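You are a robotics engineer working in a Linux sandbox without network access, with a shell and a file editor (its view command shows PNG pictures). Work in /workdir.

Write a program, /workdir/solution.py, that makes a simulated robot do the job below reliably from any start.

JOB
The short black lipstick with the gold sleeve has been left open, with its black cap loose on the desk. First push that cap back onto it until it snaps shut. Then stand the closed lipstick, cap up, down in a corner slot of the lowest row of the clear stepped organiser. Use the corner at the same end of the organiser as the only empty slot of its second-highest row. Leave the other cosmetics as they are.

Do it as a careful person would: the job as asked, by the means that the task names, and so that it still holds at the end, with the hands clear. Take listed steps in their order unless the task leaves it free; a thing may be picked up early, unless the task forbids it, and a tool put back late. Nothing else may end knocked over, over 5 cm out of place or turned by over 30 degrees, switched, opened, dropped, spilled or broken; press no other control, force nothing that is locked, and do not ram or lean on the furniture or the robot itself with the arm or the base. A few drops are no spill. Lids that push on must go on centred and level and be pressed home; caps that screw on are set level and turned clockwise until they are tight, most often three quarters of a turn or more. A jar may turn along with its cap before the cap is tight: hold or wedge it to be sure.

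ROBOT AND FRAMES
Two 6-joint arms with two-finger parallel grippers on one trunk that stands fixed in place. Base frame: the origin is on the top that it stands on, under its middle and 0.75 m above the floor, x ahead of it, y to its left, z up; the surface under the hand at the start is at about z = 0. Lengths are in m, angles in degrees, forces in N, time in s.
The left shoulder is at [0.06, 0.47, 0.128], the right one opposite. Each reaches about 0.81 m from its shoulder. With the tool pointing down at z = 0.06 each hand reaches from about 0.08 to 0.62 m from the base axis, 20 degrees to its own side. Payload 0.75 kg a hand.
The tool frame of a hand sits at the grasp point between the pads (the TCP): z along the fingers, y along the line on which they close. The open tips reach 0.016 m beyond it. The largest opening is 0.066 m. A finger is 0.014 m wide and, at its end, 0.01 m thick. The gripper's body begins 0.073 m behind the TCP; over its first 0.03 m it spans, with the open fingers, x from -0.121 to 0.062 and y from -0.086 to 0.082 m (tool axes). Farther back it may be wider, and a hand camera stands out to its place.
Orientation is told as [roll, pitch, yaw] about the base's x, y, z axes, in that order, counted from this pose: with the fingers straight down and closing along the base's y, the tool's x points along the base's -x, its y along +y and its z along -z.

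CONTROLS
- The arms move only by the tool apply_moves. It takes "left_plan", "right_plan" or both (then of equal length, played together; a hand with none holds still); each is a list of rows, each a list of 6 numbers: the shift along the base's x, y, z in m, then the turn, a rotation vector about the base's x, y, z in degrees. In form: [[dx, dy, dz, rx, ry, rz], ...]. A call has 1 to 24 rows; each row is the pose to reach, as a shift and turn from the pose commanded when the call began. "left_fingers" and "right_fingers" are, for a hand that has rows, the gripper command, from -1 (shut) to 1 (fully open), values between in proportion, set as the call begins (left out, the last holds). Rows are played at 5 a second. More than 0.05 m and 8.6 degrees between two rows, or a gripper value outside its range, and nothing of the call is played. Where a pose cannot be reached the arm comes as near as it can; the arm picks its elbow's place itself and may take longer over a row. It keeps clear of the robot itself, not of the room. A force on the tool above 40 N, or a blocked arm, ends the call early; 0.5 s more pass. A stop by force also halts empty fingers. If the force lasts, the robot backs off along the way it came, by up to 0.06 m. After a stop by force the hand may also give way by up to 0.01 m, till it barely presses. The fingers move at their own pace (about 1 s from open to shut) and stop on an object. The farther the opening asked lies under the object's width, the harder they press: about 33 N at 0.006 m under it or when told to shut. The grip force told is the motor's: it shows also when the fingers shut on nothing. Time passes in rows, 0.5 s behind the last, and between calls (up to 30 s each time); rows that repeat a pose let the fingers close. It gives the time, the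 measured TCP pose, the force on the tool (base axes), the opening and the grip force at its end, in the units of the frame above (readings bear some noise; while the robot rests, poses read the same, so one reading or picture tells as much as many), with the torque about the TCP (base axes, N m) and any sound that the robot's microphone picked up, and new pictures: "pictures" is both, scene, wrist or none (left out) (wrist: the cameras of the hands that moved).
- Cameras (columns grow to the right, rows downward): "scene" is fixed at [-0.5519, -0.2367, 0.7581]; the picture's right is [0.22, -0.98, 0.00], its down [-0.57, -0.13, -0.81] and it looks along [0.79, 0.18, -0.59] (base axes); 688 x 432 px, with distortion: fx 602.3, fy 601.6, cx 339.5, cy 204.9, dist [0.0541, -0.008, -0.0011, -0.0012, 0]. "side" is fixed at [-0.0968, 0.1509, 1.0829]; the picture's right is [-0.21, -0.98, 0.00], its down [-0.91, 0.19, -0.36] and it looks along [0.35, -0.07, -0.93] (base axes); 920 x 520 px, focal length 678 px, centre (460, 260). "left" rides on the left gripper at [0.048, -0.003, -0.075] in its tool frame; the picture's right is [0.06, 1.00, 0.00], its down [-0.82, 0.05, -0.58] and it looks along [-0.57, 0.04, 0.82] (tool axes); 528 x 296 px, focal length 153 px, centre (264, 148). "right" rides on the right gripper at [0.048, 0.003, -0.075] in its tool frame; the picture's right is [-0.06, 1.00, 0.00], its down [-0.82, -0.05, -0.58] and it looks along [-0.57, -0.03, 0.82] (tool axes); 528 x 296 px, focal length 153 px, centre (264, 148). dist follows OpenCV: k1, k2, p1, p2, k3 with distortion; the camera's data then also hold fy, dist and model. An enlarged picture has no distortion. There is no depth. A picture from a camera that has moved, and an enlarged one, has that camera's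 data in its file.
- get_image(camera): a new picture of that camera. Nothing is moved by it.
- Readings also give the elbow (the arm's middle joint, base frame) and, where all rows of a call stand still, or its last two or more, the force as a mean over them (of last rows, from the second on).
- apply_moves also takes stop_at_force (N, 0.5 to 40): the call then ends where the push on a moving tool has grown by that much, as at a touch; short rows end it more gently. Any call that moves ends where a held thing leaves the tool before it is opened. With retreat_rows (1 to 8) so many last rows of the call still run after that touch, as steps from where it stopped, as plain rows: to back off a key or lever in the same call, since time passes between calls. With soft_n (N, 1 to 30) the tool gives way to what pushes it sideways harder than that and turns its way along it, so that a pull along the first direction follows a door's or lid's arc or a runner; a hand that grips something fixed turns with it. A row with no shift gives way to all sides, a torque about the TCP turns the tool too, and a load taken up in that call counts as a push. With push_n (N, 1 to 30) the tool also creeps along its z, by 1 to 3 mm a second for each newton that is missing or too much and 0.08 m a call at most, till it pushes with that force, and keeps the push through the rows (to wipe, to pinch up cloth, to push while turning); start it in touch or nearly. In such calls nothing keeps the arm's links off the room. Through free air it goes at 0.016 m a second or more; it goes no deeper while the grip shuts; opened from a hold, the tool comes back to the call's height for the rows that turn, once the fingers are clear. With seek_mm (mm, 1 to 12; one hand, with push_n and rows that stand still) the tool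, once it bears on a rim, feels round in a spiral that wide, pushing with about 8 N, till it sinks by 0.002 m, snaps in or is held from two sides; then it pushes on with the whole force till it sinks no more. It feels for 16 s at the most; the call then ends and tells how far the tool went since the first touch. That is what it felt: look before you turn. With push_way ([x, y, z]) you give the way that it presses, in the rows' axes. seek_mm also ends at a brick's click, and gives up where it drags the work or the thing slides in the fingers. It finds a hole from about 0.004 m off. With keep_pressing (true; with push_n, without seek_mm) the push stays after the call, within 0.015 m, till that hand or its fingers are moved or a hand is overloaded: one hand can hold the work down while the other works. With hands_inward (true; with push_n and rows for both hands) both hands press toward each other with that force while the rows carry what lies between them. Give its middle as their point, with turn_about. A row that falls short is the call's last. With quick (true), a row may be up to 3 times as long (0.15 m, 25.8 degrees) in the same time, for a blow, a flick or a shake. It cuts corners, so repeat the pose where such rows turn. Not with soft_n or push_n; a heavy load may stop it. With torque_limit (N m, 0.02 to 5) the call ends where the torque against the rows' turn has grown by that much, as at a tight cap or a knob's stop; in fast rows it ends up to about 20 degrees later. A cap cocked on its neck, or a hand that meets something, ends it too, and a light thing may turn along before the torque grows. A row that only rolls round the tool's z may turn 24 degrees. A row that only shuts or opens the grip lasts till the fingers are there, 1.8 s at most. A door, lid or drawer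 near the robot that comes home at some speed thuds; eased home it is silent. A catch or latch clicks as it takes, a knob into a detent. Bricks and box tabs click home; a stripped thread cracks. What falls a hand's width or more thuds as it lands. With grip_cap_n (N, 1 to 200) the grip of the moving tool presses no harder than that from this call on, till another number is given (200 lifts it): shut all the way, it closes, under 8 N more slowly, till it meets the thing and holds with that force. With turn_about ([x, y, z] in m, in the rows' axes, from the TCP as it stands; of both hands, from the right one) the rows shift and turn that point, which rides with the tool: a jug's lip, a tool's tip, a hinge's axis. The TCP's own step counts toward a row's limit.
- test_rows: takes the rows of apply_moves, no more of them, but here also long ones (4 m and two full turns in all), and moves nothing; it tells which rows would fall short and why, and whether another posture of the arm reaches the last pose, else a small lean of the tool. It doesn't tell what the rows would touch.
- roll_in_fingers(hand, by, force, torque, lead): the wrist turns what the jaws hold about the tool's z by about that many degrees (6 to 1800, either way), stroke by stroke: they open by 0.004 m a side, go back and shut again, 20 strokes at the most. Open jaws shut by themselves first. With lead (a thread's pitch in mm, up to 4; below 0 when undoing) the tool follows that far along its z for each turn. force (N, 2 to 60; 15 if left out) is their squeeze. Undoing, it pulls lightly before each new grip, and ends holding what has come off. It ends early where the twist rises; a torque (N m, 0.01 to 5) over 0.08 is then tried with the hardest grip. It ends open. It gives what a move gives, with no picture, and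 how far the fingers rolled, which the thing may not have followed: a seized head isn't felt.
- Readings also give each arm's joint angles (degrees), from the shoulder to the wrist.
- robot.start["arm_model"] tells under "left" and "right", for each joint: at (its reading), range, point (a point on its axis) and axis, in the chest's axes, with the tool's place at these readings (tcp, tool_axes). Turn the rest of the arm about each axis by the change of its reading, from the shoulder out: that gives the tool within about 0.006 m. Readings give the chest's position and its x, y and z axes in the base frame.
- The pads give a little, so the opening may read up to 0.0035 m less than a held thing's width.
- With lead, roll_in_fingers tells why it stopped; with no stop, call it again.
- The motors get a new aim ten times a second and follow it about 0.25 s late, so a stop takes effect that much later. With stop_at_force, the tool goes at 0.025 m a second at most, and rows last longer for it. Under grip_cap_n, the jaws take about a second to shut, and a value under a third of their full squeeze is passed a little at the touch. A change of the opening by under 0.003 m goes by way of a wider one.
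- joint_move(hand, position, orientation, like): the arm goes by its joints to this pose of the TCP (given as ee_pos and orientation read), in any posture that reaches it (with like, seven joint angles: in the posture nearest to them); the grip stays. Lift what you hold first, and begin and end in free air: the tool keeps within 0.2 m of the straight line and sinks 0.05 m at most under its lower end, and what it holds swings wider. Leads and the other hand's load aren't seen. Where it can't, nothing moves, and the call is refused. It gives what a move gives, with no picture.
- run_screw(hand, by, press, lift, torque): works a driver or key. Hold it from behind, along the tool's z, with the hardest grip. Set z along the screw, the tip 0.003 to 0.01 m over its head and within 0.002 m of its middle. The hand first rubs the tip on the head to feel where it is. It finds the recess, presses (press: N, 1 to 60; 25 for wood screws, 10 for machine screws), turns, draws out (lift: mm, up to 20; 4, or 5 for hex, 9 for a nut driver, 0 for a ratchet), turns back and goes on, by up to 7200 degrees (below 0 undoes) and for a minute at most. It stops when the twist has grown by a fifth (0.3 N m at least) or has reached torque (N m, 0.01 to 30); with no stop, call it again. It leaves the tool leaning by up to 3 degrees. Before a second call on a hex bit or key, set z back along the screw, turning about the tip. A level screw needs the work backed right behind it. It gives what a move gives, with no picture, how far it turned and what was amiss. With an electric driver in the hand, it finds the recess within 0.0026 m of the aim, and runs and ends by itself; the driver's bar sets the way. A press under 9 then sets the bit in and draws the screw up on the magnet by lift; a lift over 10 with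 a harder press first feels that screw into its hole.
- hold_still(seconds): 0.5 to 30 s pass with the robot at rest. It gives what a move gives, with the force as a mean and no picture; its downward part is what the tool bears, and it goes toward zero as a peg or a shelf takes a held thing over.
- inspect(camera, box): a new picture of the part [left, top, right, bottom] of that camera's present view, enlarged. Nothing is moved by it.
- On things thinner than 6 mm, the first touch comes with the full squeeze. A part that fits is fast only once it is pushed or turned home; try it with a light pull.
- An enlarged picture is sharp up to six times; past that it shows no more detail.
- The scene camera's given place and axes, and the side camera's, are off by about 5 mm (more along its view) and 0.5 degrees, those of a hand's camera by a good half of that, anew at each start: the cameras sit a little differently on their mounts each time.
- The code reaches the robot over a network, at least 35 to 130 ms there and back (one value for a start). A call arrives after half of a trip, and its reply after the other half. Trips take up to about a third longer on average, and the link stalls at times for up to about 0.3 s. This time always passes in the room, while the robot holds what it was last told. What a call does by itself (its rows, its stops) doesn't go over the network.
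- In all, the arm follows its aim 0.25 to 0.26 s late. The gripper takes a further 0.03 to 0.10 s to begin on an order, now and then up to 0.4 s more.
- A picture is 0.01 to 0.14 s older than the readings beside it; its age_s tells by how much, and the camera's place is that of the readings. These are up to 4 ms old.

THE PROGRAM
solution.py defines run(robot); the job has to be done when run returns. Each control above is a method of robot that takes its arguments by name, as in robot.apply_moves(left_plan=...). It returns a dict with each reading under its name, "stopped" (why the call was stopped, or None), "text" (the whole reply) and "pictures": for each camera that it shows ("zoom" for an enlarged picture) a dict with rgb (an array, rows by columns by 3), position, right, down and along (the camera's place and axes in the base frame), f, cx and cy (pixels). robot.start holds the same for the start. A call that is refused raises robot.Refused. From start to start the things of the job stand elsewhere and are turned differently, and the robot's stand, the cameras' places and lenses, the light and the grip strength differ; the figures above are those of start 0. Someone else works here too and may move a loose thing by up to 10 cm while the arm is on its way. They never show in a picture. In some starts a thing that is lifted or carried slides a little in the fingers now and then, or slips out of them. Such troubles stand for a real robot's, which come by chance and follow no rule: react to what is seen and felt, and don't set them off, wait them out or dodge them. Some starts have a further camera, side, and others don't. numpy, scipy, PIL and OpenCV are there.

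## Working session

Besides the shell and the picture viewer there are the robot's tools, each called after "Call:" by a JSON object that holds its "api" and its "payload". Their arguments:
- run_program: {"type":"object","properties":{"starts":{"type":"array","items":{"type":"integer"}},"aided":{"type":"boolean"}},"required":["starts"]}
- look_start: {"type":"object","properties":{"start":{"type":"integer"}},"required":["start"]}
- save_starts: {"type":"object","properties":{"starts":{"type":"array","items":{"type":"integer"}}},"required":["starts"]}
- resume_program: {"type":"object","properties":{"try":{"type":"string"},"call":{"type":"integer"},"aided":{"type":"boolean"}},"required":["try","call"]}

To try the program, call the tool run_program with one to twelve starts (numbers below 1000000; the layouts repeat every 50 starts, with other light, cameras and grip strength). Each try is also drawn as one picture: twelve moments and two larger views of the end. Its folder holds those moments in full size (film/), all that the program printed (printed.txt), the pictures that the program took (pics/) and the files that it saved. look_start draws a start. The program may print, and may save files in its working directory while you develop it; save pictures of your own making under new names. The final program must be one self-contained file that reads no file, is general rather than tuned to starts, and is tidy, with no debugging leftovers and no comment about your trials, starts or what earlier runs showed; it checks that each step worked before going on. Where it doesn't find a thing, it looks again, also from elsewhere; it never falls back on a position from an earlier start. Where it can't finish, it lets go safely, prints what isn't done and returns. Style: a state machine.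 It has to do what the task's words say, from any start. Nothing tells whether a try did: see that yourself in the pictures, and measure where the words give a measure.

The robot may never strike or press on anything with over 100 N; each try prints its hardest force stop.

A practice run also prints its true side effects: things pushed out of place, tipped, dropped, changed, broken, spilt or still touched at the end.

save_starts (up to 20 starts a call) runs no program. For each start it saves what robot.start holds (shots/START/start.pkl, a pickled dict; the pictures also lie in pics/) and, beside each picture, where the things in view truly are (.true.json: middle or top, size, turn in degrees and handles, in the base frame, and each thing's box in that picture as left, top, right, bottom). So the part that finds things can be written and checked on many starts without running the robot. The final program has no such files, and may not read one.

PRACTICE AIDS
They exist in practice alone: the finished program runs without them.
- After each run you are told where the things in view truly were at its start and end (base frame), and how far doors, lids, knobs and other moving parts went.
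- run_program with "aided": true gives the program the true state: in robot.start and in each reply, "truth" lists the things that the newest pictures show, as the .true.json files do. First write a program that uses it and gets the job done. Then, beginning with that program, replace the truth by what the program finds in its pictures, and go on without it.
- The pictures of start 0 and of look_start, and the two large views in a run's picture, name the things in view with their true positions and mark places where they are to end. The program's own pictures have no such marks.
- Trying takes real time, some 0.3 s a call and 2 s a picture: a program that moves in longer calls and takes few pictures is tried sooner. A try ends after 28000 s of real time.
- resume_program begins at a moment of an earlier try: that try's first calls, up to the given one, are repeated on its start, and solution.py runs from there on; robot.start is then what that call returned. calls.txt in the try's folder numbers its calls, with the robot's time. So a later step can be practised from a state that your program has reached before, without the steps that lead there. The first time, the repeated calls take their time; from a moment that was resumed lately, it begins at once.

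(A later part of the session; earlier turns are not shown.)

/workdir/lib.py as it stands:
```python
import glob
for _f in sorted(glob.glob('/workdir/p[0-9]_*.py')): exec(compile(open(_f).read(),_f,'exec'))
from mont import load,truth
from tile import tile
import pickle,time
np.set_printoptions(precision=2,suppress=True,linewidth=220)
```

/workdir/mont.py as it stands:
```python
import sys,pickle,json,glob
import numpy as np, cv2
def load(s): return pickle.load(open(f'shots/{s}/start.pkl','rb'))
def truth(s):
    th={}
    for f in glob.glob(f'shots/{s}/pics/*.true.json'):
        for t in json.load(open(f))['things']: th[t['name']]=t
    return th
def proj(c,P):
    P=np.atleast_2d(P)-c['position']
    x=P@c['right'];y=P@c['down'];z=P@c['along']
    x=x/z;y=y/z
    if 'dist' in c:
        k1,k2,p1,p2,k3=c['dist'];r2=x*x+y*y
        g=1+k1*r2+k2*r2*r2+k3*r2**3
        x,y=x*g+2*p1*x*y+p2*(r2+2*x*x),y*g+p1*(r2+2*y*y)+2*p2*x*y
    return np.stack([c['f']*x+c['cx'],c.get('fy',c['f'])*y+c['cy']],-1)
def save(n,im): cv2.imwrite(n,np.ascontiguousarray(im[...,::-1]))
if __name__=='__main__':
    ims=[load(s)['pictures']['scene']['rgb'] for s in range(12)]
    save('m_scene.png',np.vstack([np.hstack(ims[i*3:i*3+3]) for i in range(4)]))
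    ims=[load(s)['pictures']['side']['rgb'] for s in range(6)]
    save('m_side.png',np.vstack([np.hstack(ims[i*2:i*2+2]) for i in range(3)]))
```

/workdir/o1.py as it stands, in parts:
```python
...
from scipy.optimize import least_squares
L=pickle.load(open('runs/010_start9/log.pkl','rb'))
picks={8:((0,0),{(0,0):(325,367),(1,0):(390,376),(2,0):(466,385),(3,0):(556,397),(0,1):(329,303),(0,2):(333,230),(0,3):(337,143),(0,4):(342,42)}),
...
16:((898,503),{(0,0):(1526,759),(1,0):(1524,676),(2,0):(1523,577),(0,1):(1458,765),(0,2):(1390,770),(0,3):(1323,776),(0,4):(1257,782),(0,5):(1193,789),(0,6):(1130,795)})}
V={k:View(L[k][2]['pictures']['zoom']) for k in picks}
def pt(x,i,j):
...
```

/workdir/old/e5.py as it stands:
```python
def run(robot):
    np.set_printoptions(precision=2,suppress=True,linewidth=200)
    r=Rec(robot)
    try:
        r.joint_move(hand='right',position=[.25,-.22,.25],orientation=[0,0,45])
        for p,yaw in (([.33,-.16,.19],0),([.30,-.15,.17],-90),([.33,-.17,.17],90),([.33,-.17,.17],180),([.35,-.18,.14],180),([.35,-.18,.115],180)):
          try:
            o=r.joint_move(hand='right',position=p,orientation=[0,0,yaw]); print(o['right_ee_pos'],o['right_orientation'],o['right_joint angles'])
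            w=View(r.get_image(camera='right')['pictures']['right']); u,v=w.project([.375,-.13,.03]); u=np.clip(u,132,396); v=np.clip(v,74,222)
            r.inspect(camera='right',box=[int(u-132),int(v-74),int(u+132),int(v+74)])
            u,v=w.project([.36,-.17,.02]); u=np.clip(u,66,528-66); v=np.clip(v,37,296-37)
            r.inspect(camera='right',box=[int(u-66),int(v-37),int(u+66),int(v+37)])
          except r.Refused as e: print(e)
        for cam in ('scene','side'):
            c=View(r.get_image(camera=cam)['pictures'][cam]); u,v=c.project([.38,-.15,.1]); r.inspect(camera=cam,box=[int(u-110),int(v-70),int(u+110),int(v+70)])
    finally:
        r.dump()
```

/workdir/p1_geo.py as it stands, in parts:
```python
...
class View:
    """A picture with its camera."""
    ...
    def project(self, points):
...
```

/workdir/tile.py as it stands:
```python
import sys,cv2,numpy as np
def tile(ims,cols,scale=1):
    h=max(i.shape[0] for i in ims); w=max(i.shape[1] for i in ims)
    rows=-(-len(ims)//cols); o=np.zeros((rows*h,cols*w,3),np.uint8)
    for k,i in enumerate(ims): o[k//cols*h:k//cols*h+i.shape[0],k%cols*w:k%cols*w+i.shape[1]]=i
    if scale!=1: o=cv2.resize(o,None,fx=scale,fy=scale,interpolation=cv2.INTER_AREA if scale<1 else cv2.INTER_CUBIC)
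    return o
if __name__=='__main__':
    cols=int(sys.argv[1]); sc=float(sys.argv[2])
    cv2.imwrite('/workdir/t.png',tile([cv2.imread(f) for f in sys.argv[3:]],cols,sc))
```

View /workdir/runs/017_start9/fits0.png

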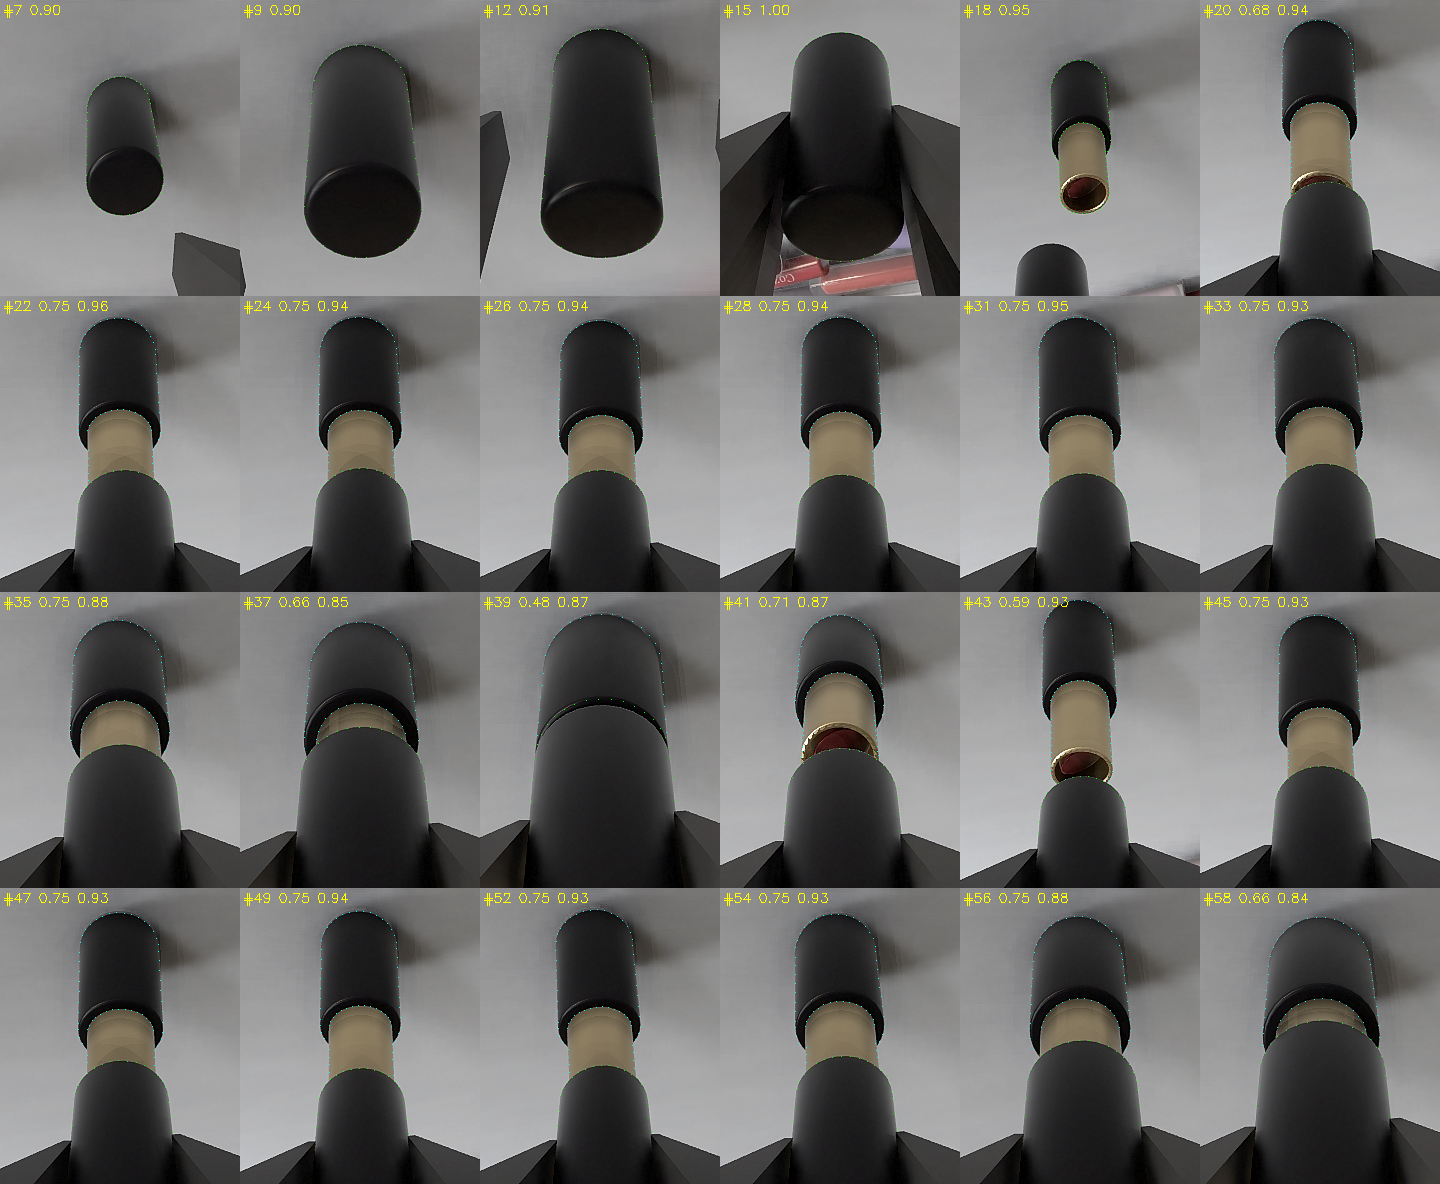

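```bash
cd /workdir; cat old/e5.py; cat o1.py; python3 - <<'E'
from lib import *
log=pickle.load(open('runs/010_start9/log.pkl','rb')); ims=[]
for i,(n,k,o) in enumerate(log):
    for c,p in (o.get('pictures') or {}).items():
        print(i,n,c,k.get('camera'),p['rgb'].shape,p['position'],round(p['f']))
        if i>0: ims.append(cv2.resize(p['rgb'][...,::-1],(528,296),interpolation=cv2.INTER_AREA)); cv2.putText(ims[-1],str(i),(5,20),0,.7,(0,0,255),2)
cv2.imwrite('t.png',tile(ims[:15],3))
E
```

```text
def run(robot):
    np.set_printoptions(precision=2,suppress=True,linewidth=200)
    r=Rec(robot)
    try:
        r.joint_move(hand='right',position=[.25,-.22,.25],orientation=[0,0,45])
        for p,yaw in (([.33,-.16,.19],0),([.30,-.15,.17],-90),([.33,-.17,.17],90),([.33,-.17,.17],180),([.35,-.18,.14],180),([.35,-.18,.115],180)):
          try:
            o=r.joint_move(hand='right',position=p,orientation=[0,0,yaw]); print(o['right_ee_pos'],o['right_orientation'],o['right_joint angles'])
            w=View(r.get_image(camera='right')['pictures']['right']); u,v=w.project([.375,-.13,.03]); u=np.clip(u,132,396); v=np.clip(v,74,222)
            r.inspect(camera='right',box=[int(u-132),int(v-74),int(u+132),int(v+74)])
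            u,v=w.project([.36,-.17,.02]); u=np.clip(u,66,528-66); v=np.clip(v,37,296-37)
            r.inspect(camera='right',box=[int(u-66),int(v-37),int(u+66),int(v+37)])
          except r.Refused as e: print(e)
        for cam in ('scene','side'):
            c=View(r.get_image(camera=cam)['pictures'][cam]); u,v=c.project([.38,-.15,.1]); r.inspect(camera=cam,box=[int(u-110),int(v-70),int(u+110),int(v+70)])
    finally:
        r.dump()
from v0 import *
import pickle
from scipy.optimize import least_squares
L=pickle.load(open('runs/010_start9/log.pkl','rb'))
picks={8:((0,0),{(0,0):(325,367),(1,0):(390,376),(2,0):(466,385),(3,0):(556,397),(0,1):(329,303),(0,2):(333,230),(0,3):(337,143),(0,4):(342,42)}),
12:((898,0),{(0,0):(1426,98),(1,0):(1357,111),(2,0):(1278,123),(3,0):(1187,137),(4,0):(1080,152),(0,1):(1433,167),(0,2):(1439,229),(0,3):(1444,284),(0,4):(1449,334),(0,5):(1453,378),(0,6):(1456,418)}),
4:((0,503),{(0,0):(326,673),(1,0):(328,735),(2,0):(331,800),(3,0):(334,865),(0,1):(384,669),(0,2):(442,666),(0,3):(499,663),(0,4):(560,659),(0,5):(620,656),(0,6):(684,652)}),
16:((898,503),{(0,0):(1526,759),(1,0):(1524,676),(2,0):(1523,577),(0,1):(1458,765),(0,2):(1390,770),(0,3):(1323,776),(0,4):(1257,782),(0,5):(1193,789),(0,6):(1130,795)})}
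V={k:View(L[k][2]['pictures']['zoom']) for k in picks}
def pt(x,i,j):
    x0,y0,yaw,px,py,h0,sl=x[:7]
    c,s=np.cos(yaw),np.sin(yaw); a,b=(i-.5)*px,(j-.5)*py
    return np.array([x0+c*a-s*b,y0+s*a+c*b,h0+sl*i])
def res(x,pr=False):
    r=[]
    for n,(k,(o,pp)) in enumerate(picks.items()):
        d=x[7+6*n:13+6*n]
        for (i,j),uv in pp.items():
            P=pt(x,i,j); P=V[k].eye+Rot.from_rotvec(d[3:]).apply(P-V[k].eye)+d[:3]
            r+=list((V[k].project(P)-((np.array(uv)-o+.5)/1.7-.5))/.7)
        r+=list(d[:3]/.003)+list(d[3:]/.015)
    r+=[(x[3]-.0259)/.0003,(x[4]-.0258)/.0001]
    return np.array(r)
x=np.r_[.35,-.18,.017,.0258,.0258,.02,.01,np.zeros(24)]
s=least_squares(res,x,x_scale=.01); print(s.x[:7],np.degrees(s.x[2]),np.abs(s.fun).mean()); print(s.x[7:].reshape(4,6)*[1000,1000,1000,57,57,57])
print(np.sqrt(np.diag(np.linalg.inv(s.jac.T@s.jac)))[:7])
0 start scene None (432, 688, 3) [-0.54 -0.24  0.81] 602
0 start right None (296, 528, 3) [ 0.29 -0.46  0.37] 153
0 start left None (296, 528, 3) [0.35 0.47 0.28] 153
0 start side None (520, 920, 3) [ 0.16 -0.09  1.14] 669
3 get_image right right (296, 528, 3) [ 0.28 -0.16  0.26] 153
4 inspect zoom right (296, 528, 3) [ 0.28 -0.16  0.26] 306
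5 inspect zoom right (296, 528, 3) [ 0.28 -0.16  0.26] 613
7 get_image right right (296, 528, 3) [ 0.31 -0.1   0.23] 153
8 inspect zoom right (296, 528, 3) [ 0.31 -0.1   0.23] 306
9 inspect zoom right (296, 528, 3) [ 0.31 -0.1   0.23] 613
11 get_image right right (296, 528, 3) [ 0.33 -0.22  0.24] 153
12 inspect zoom right (296, 528, 3) [ 0.33 -0.22  0.24] 306
13 inspect zoom right (296, 528, 3) [ 0.33 -0.22  0.24] 613
15 get_image right right (296, 528, 3) [ 0.38 -0.17  0.23] 153
16 inspect zoom right (296, 528, 3) [ 0.38 -0.17  0.23] 306
17 inspect zoom right (296, 528, 3) [ 0.38 -0.17  0.23] 613
19 get_image right right (296, 528, 3) [ 0.4  -0.18  0.21] 153
20 inspect zoom right (296, 528, 3) [ 0.4  -0.18  0.21] 306
21 inspect zoom right (296, 528, 3) [ 0.4  -0.18  0.21] 613
23 get_image right right (296, 528, 3) [ 0.4  -0.18  0.19] 153
24 inspect zoom right (296, 528, 3) [ 0.4  -0.18  0.19] 306
25 inspect zoom right (296, 528, 3) [ 0.4  -0.18  0.19] 613
26 get_image scene scene (432, 688, 3) [-0.54 -0.24  0.81] 602
27 inspect zoom scene (433, 688, 3) [-0.54 -0.24  0.81] 1864
28 get_image side side (520, 920, 3) [ 0.16 -0.09  1.14] 669
29 inspect zoom side (520, 920, 3) [ 0.16 -0.09  1.14] 2486
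```

View /workdir/t.png

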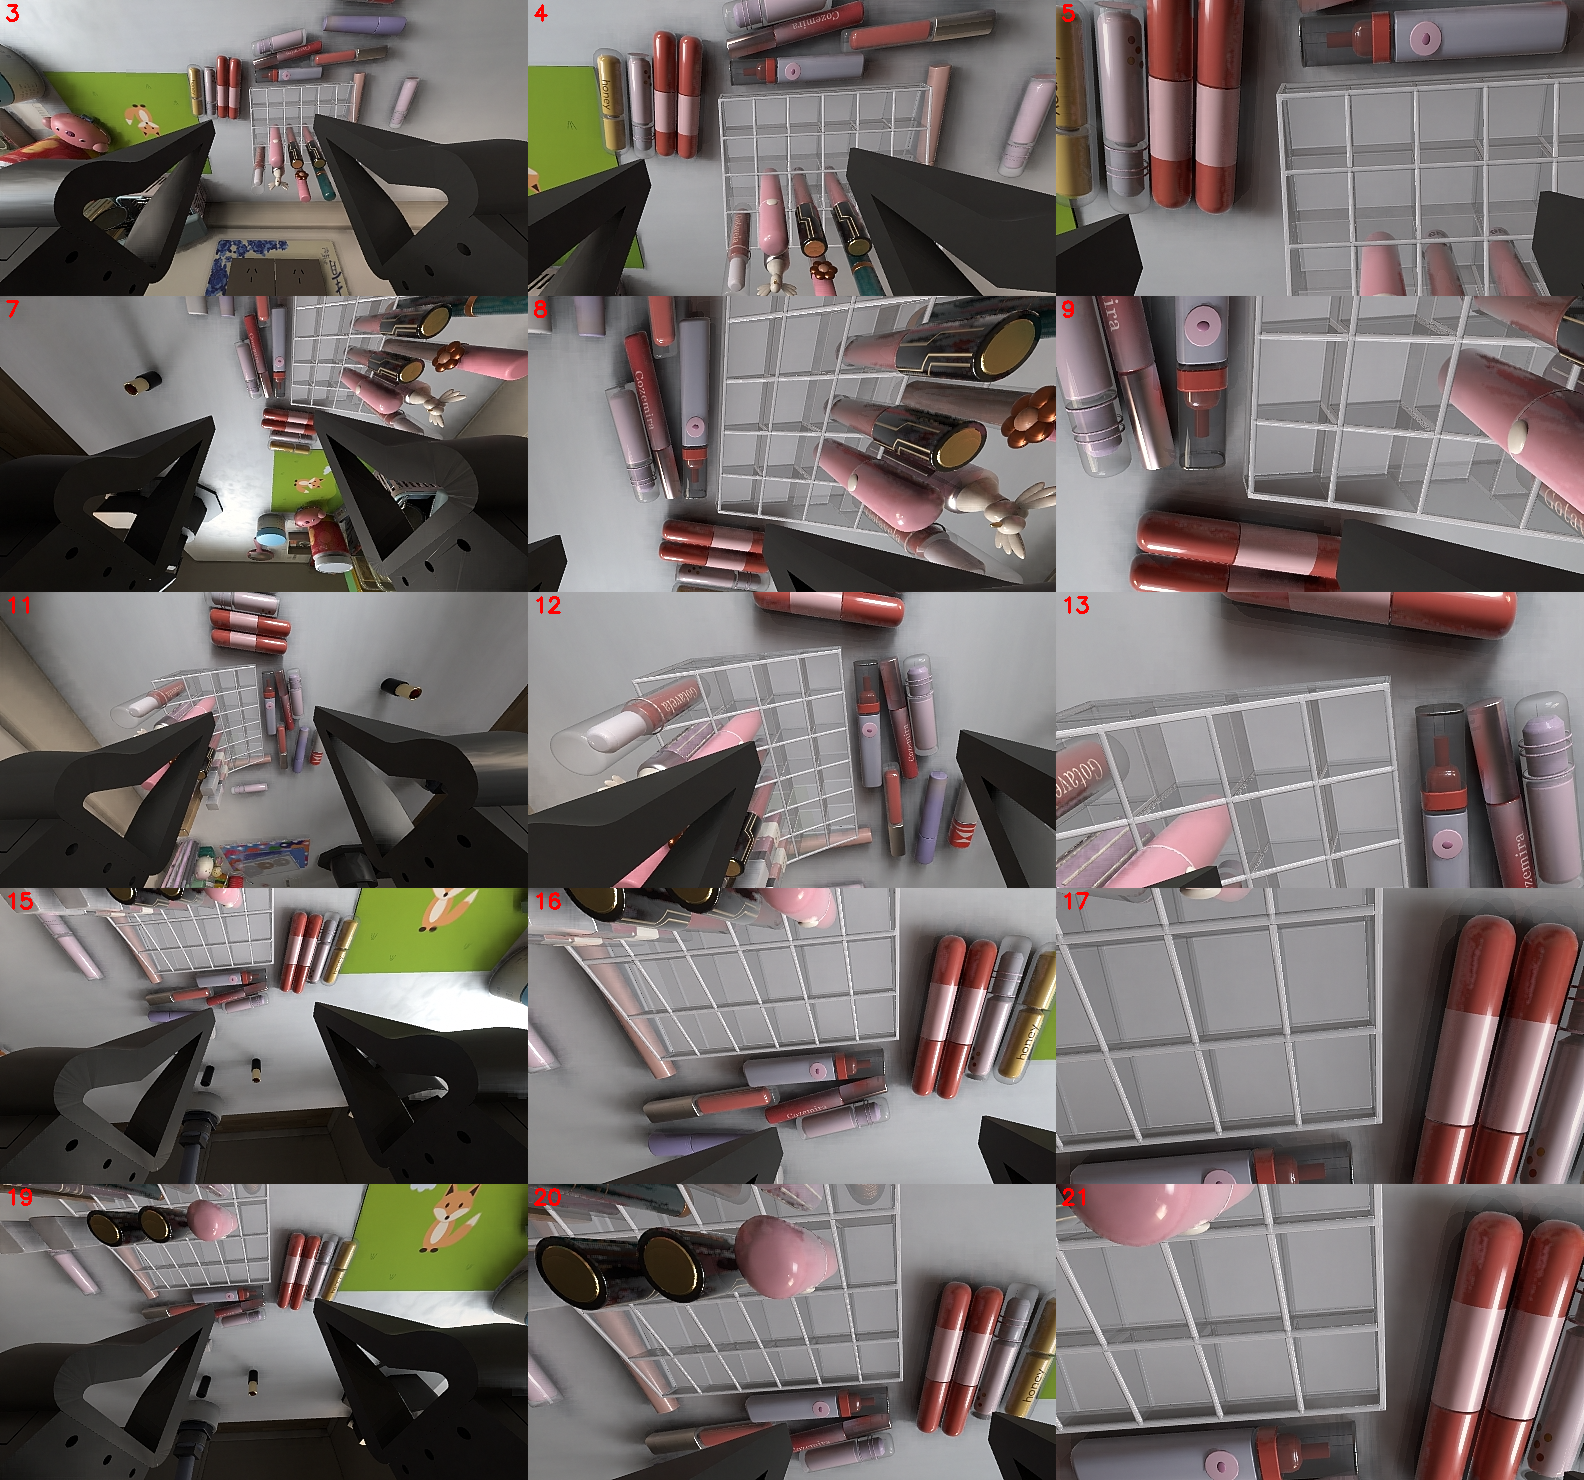

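```bash
cd /workdir; python3 - <<'E'
from lib import *
ims=[]
import json
def slot(s):
    for f in glob.glob(f'shots/{s}/pics/*.true.json'):
        j=json.load(open(f))
        for k,v in j.items():
            if isinstance(v,list):
                for t in v:
                    if 'slot' in str(t.get('name')): return t
print(slot(0),slot(2))
for s in (0,1,2,3,5,7,14,17,22,24,30):
    v=View(load(s)['pictures']['scene']); c=v.project(np.array([.36,-.14,.05])).astype(int)
    ims.append(cv2.resize(v.rgb[max(c[1]-55,0):c[1]+55,c[0]-70:c[0]+70,::-1].astype(np.uint8),None,fx=3,fy=3,interpolation=cv2.INTER_CUBIC)); cv2.putText(ims[-1],str(s),(5,20),0,.7,(0,0,255),2)
log=pickle.load(open('runs/010_start9/log.pkl','rb')); ims.append(np.ascontiguousarray(log[27][2]['pictures']['zoom']['rgb'][100:430,60:480,::-1]))
cv2.imwrite('t.png',tile(ims,4))
E
```

```text
{'name': 'front row sixth slot', 'top': [0.35, -0.18, 0.003], 'size': [0.024, 0.024], 'yaw': -89.0} {'name': 'front row sixth slot', 'top': [0.35, -0.18, 0.003], 'size': [0.024, 0.024], 'yaw': -89.0}
```

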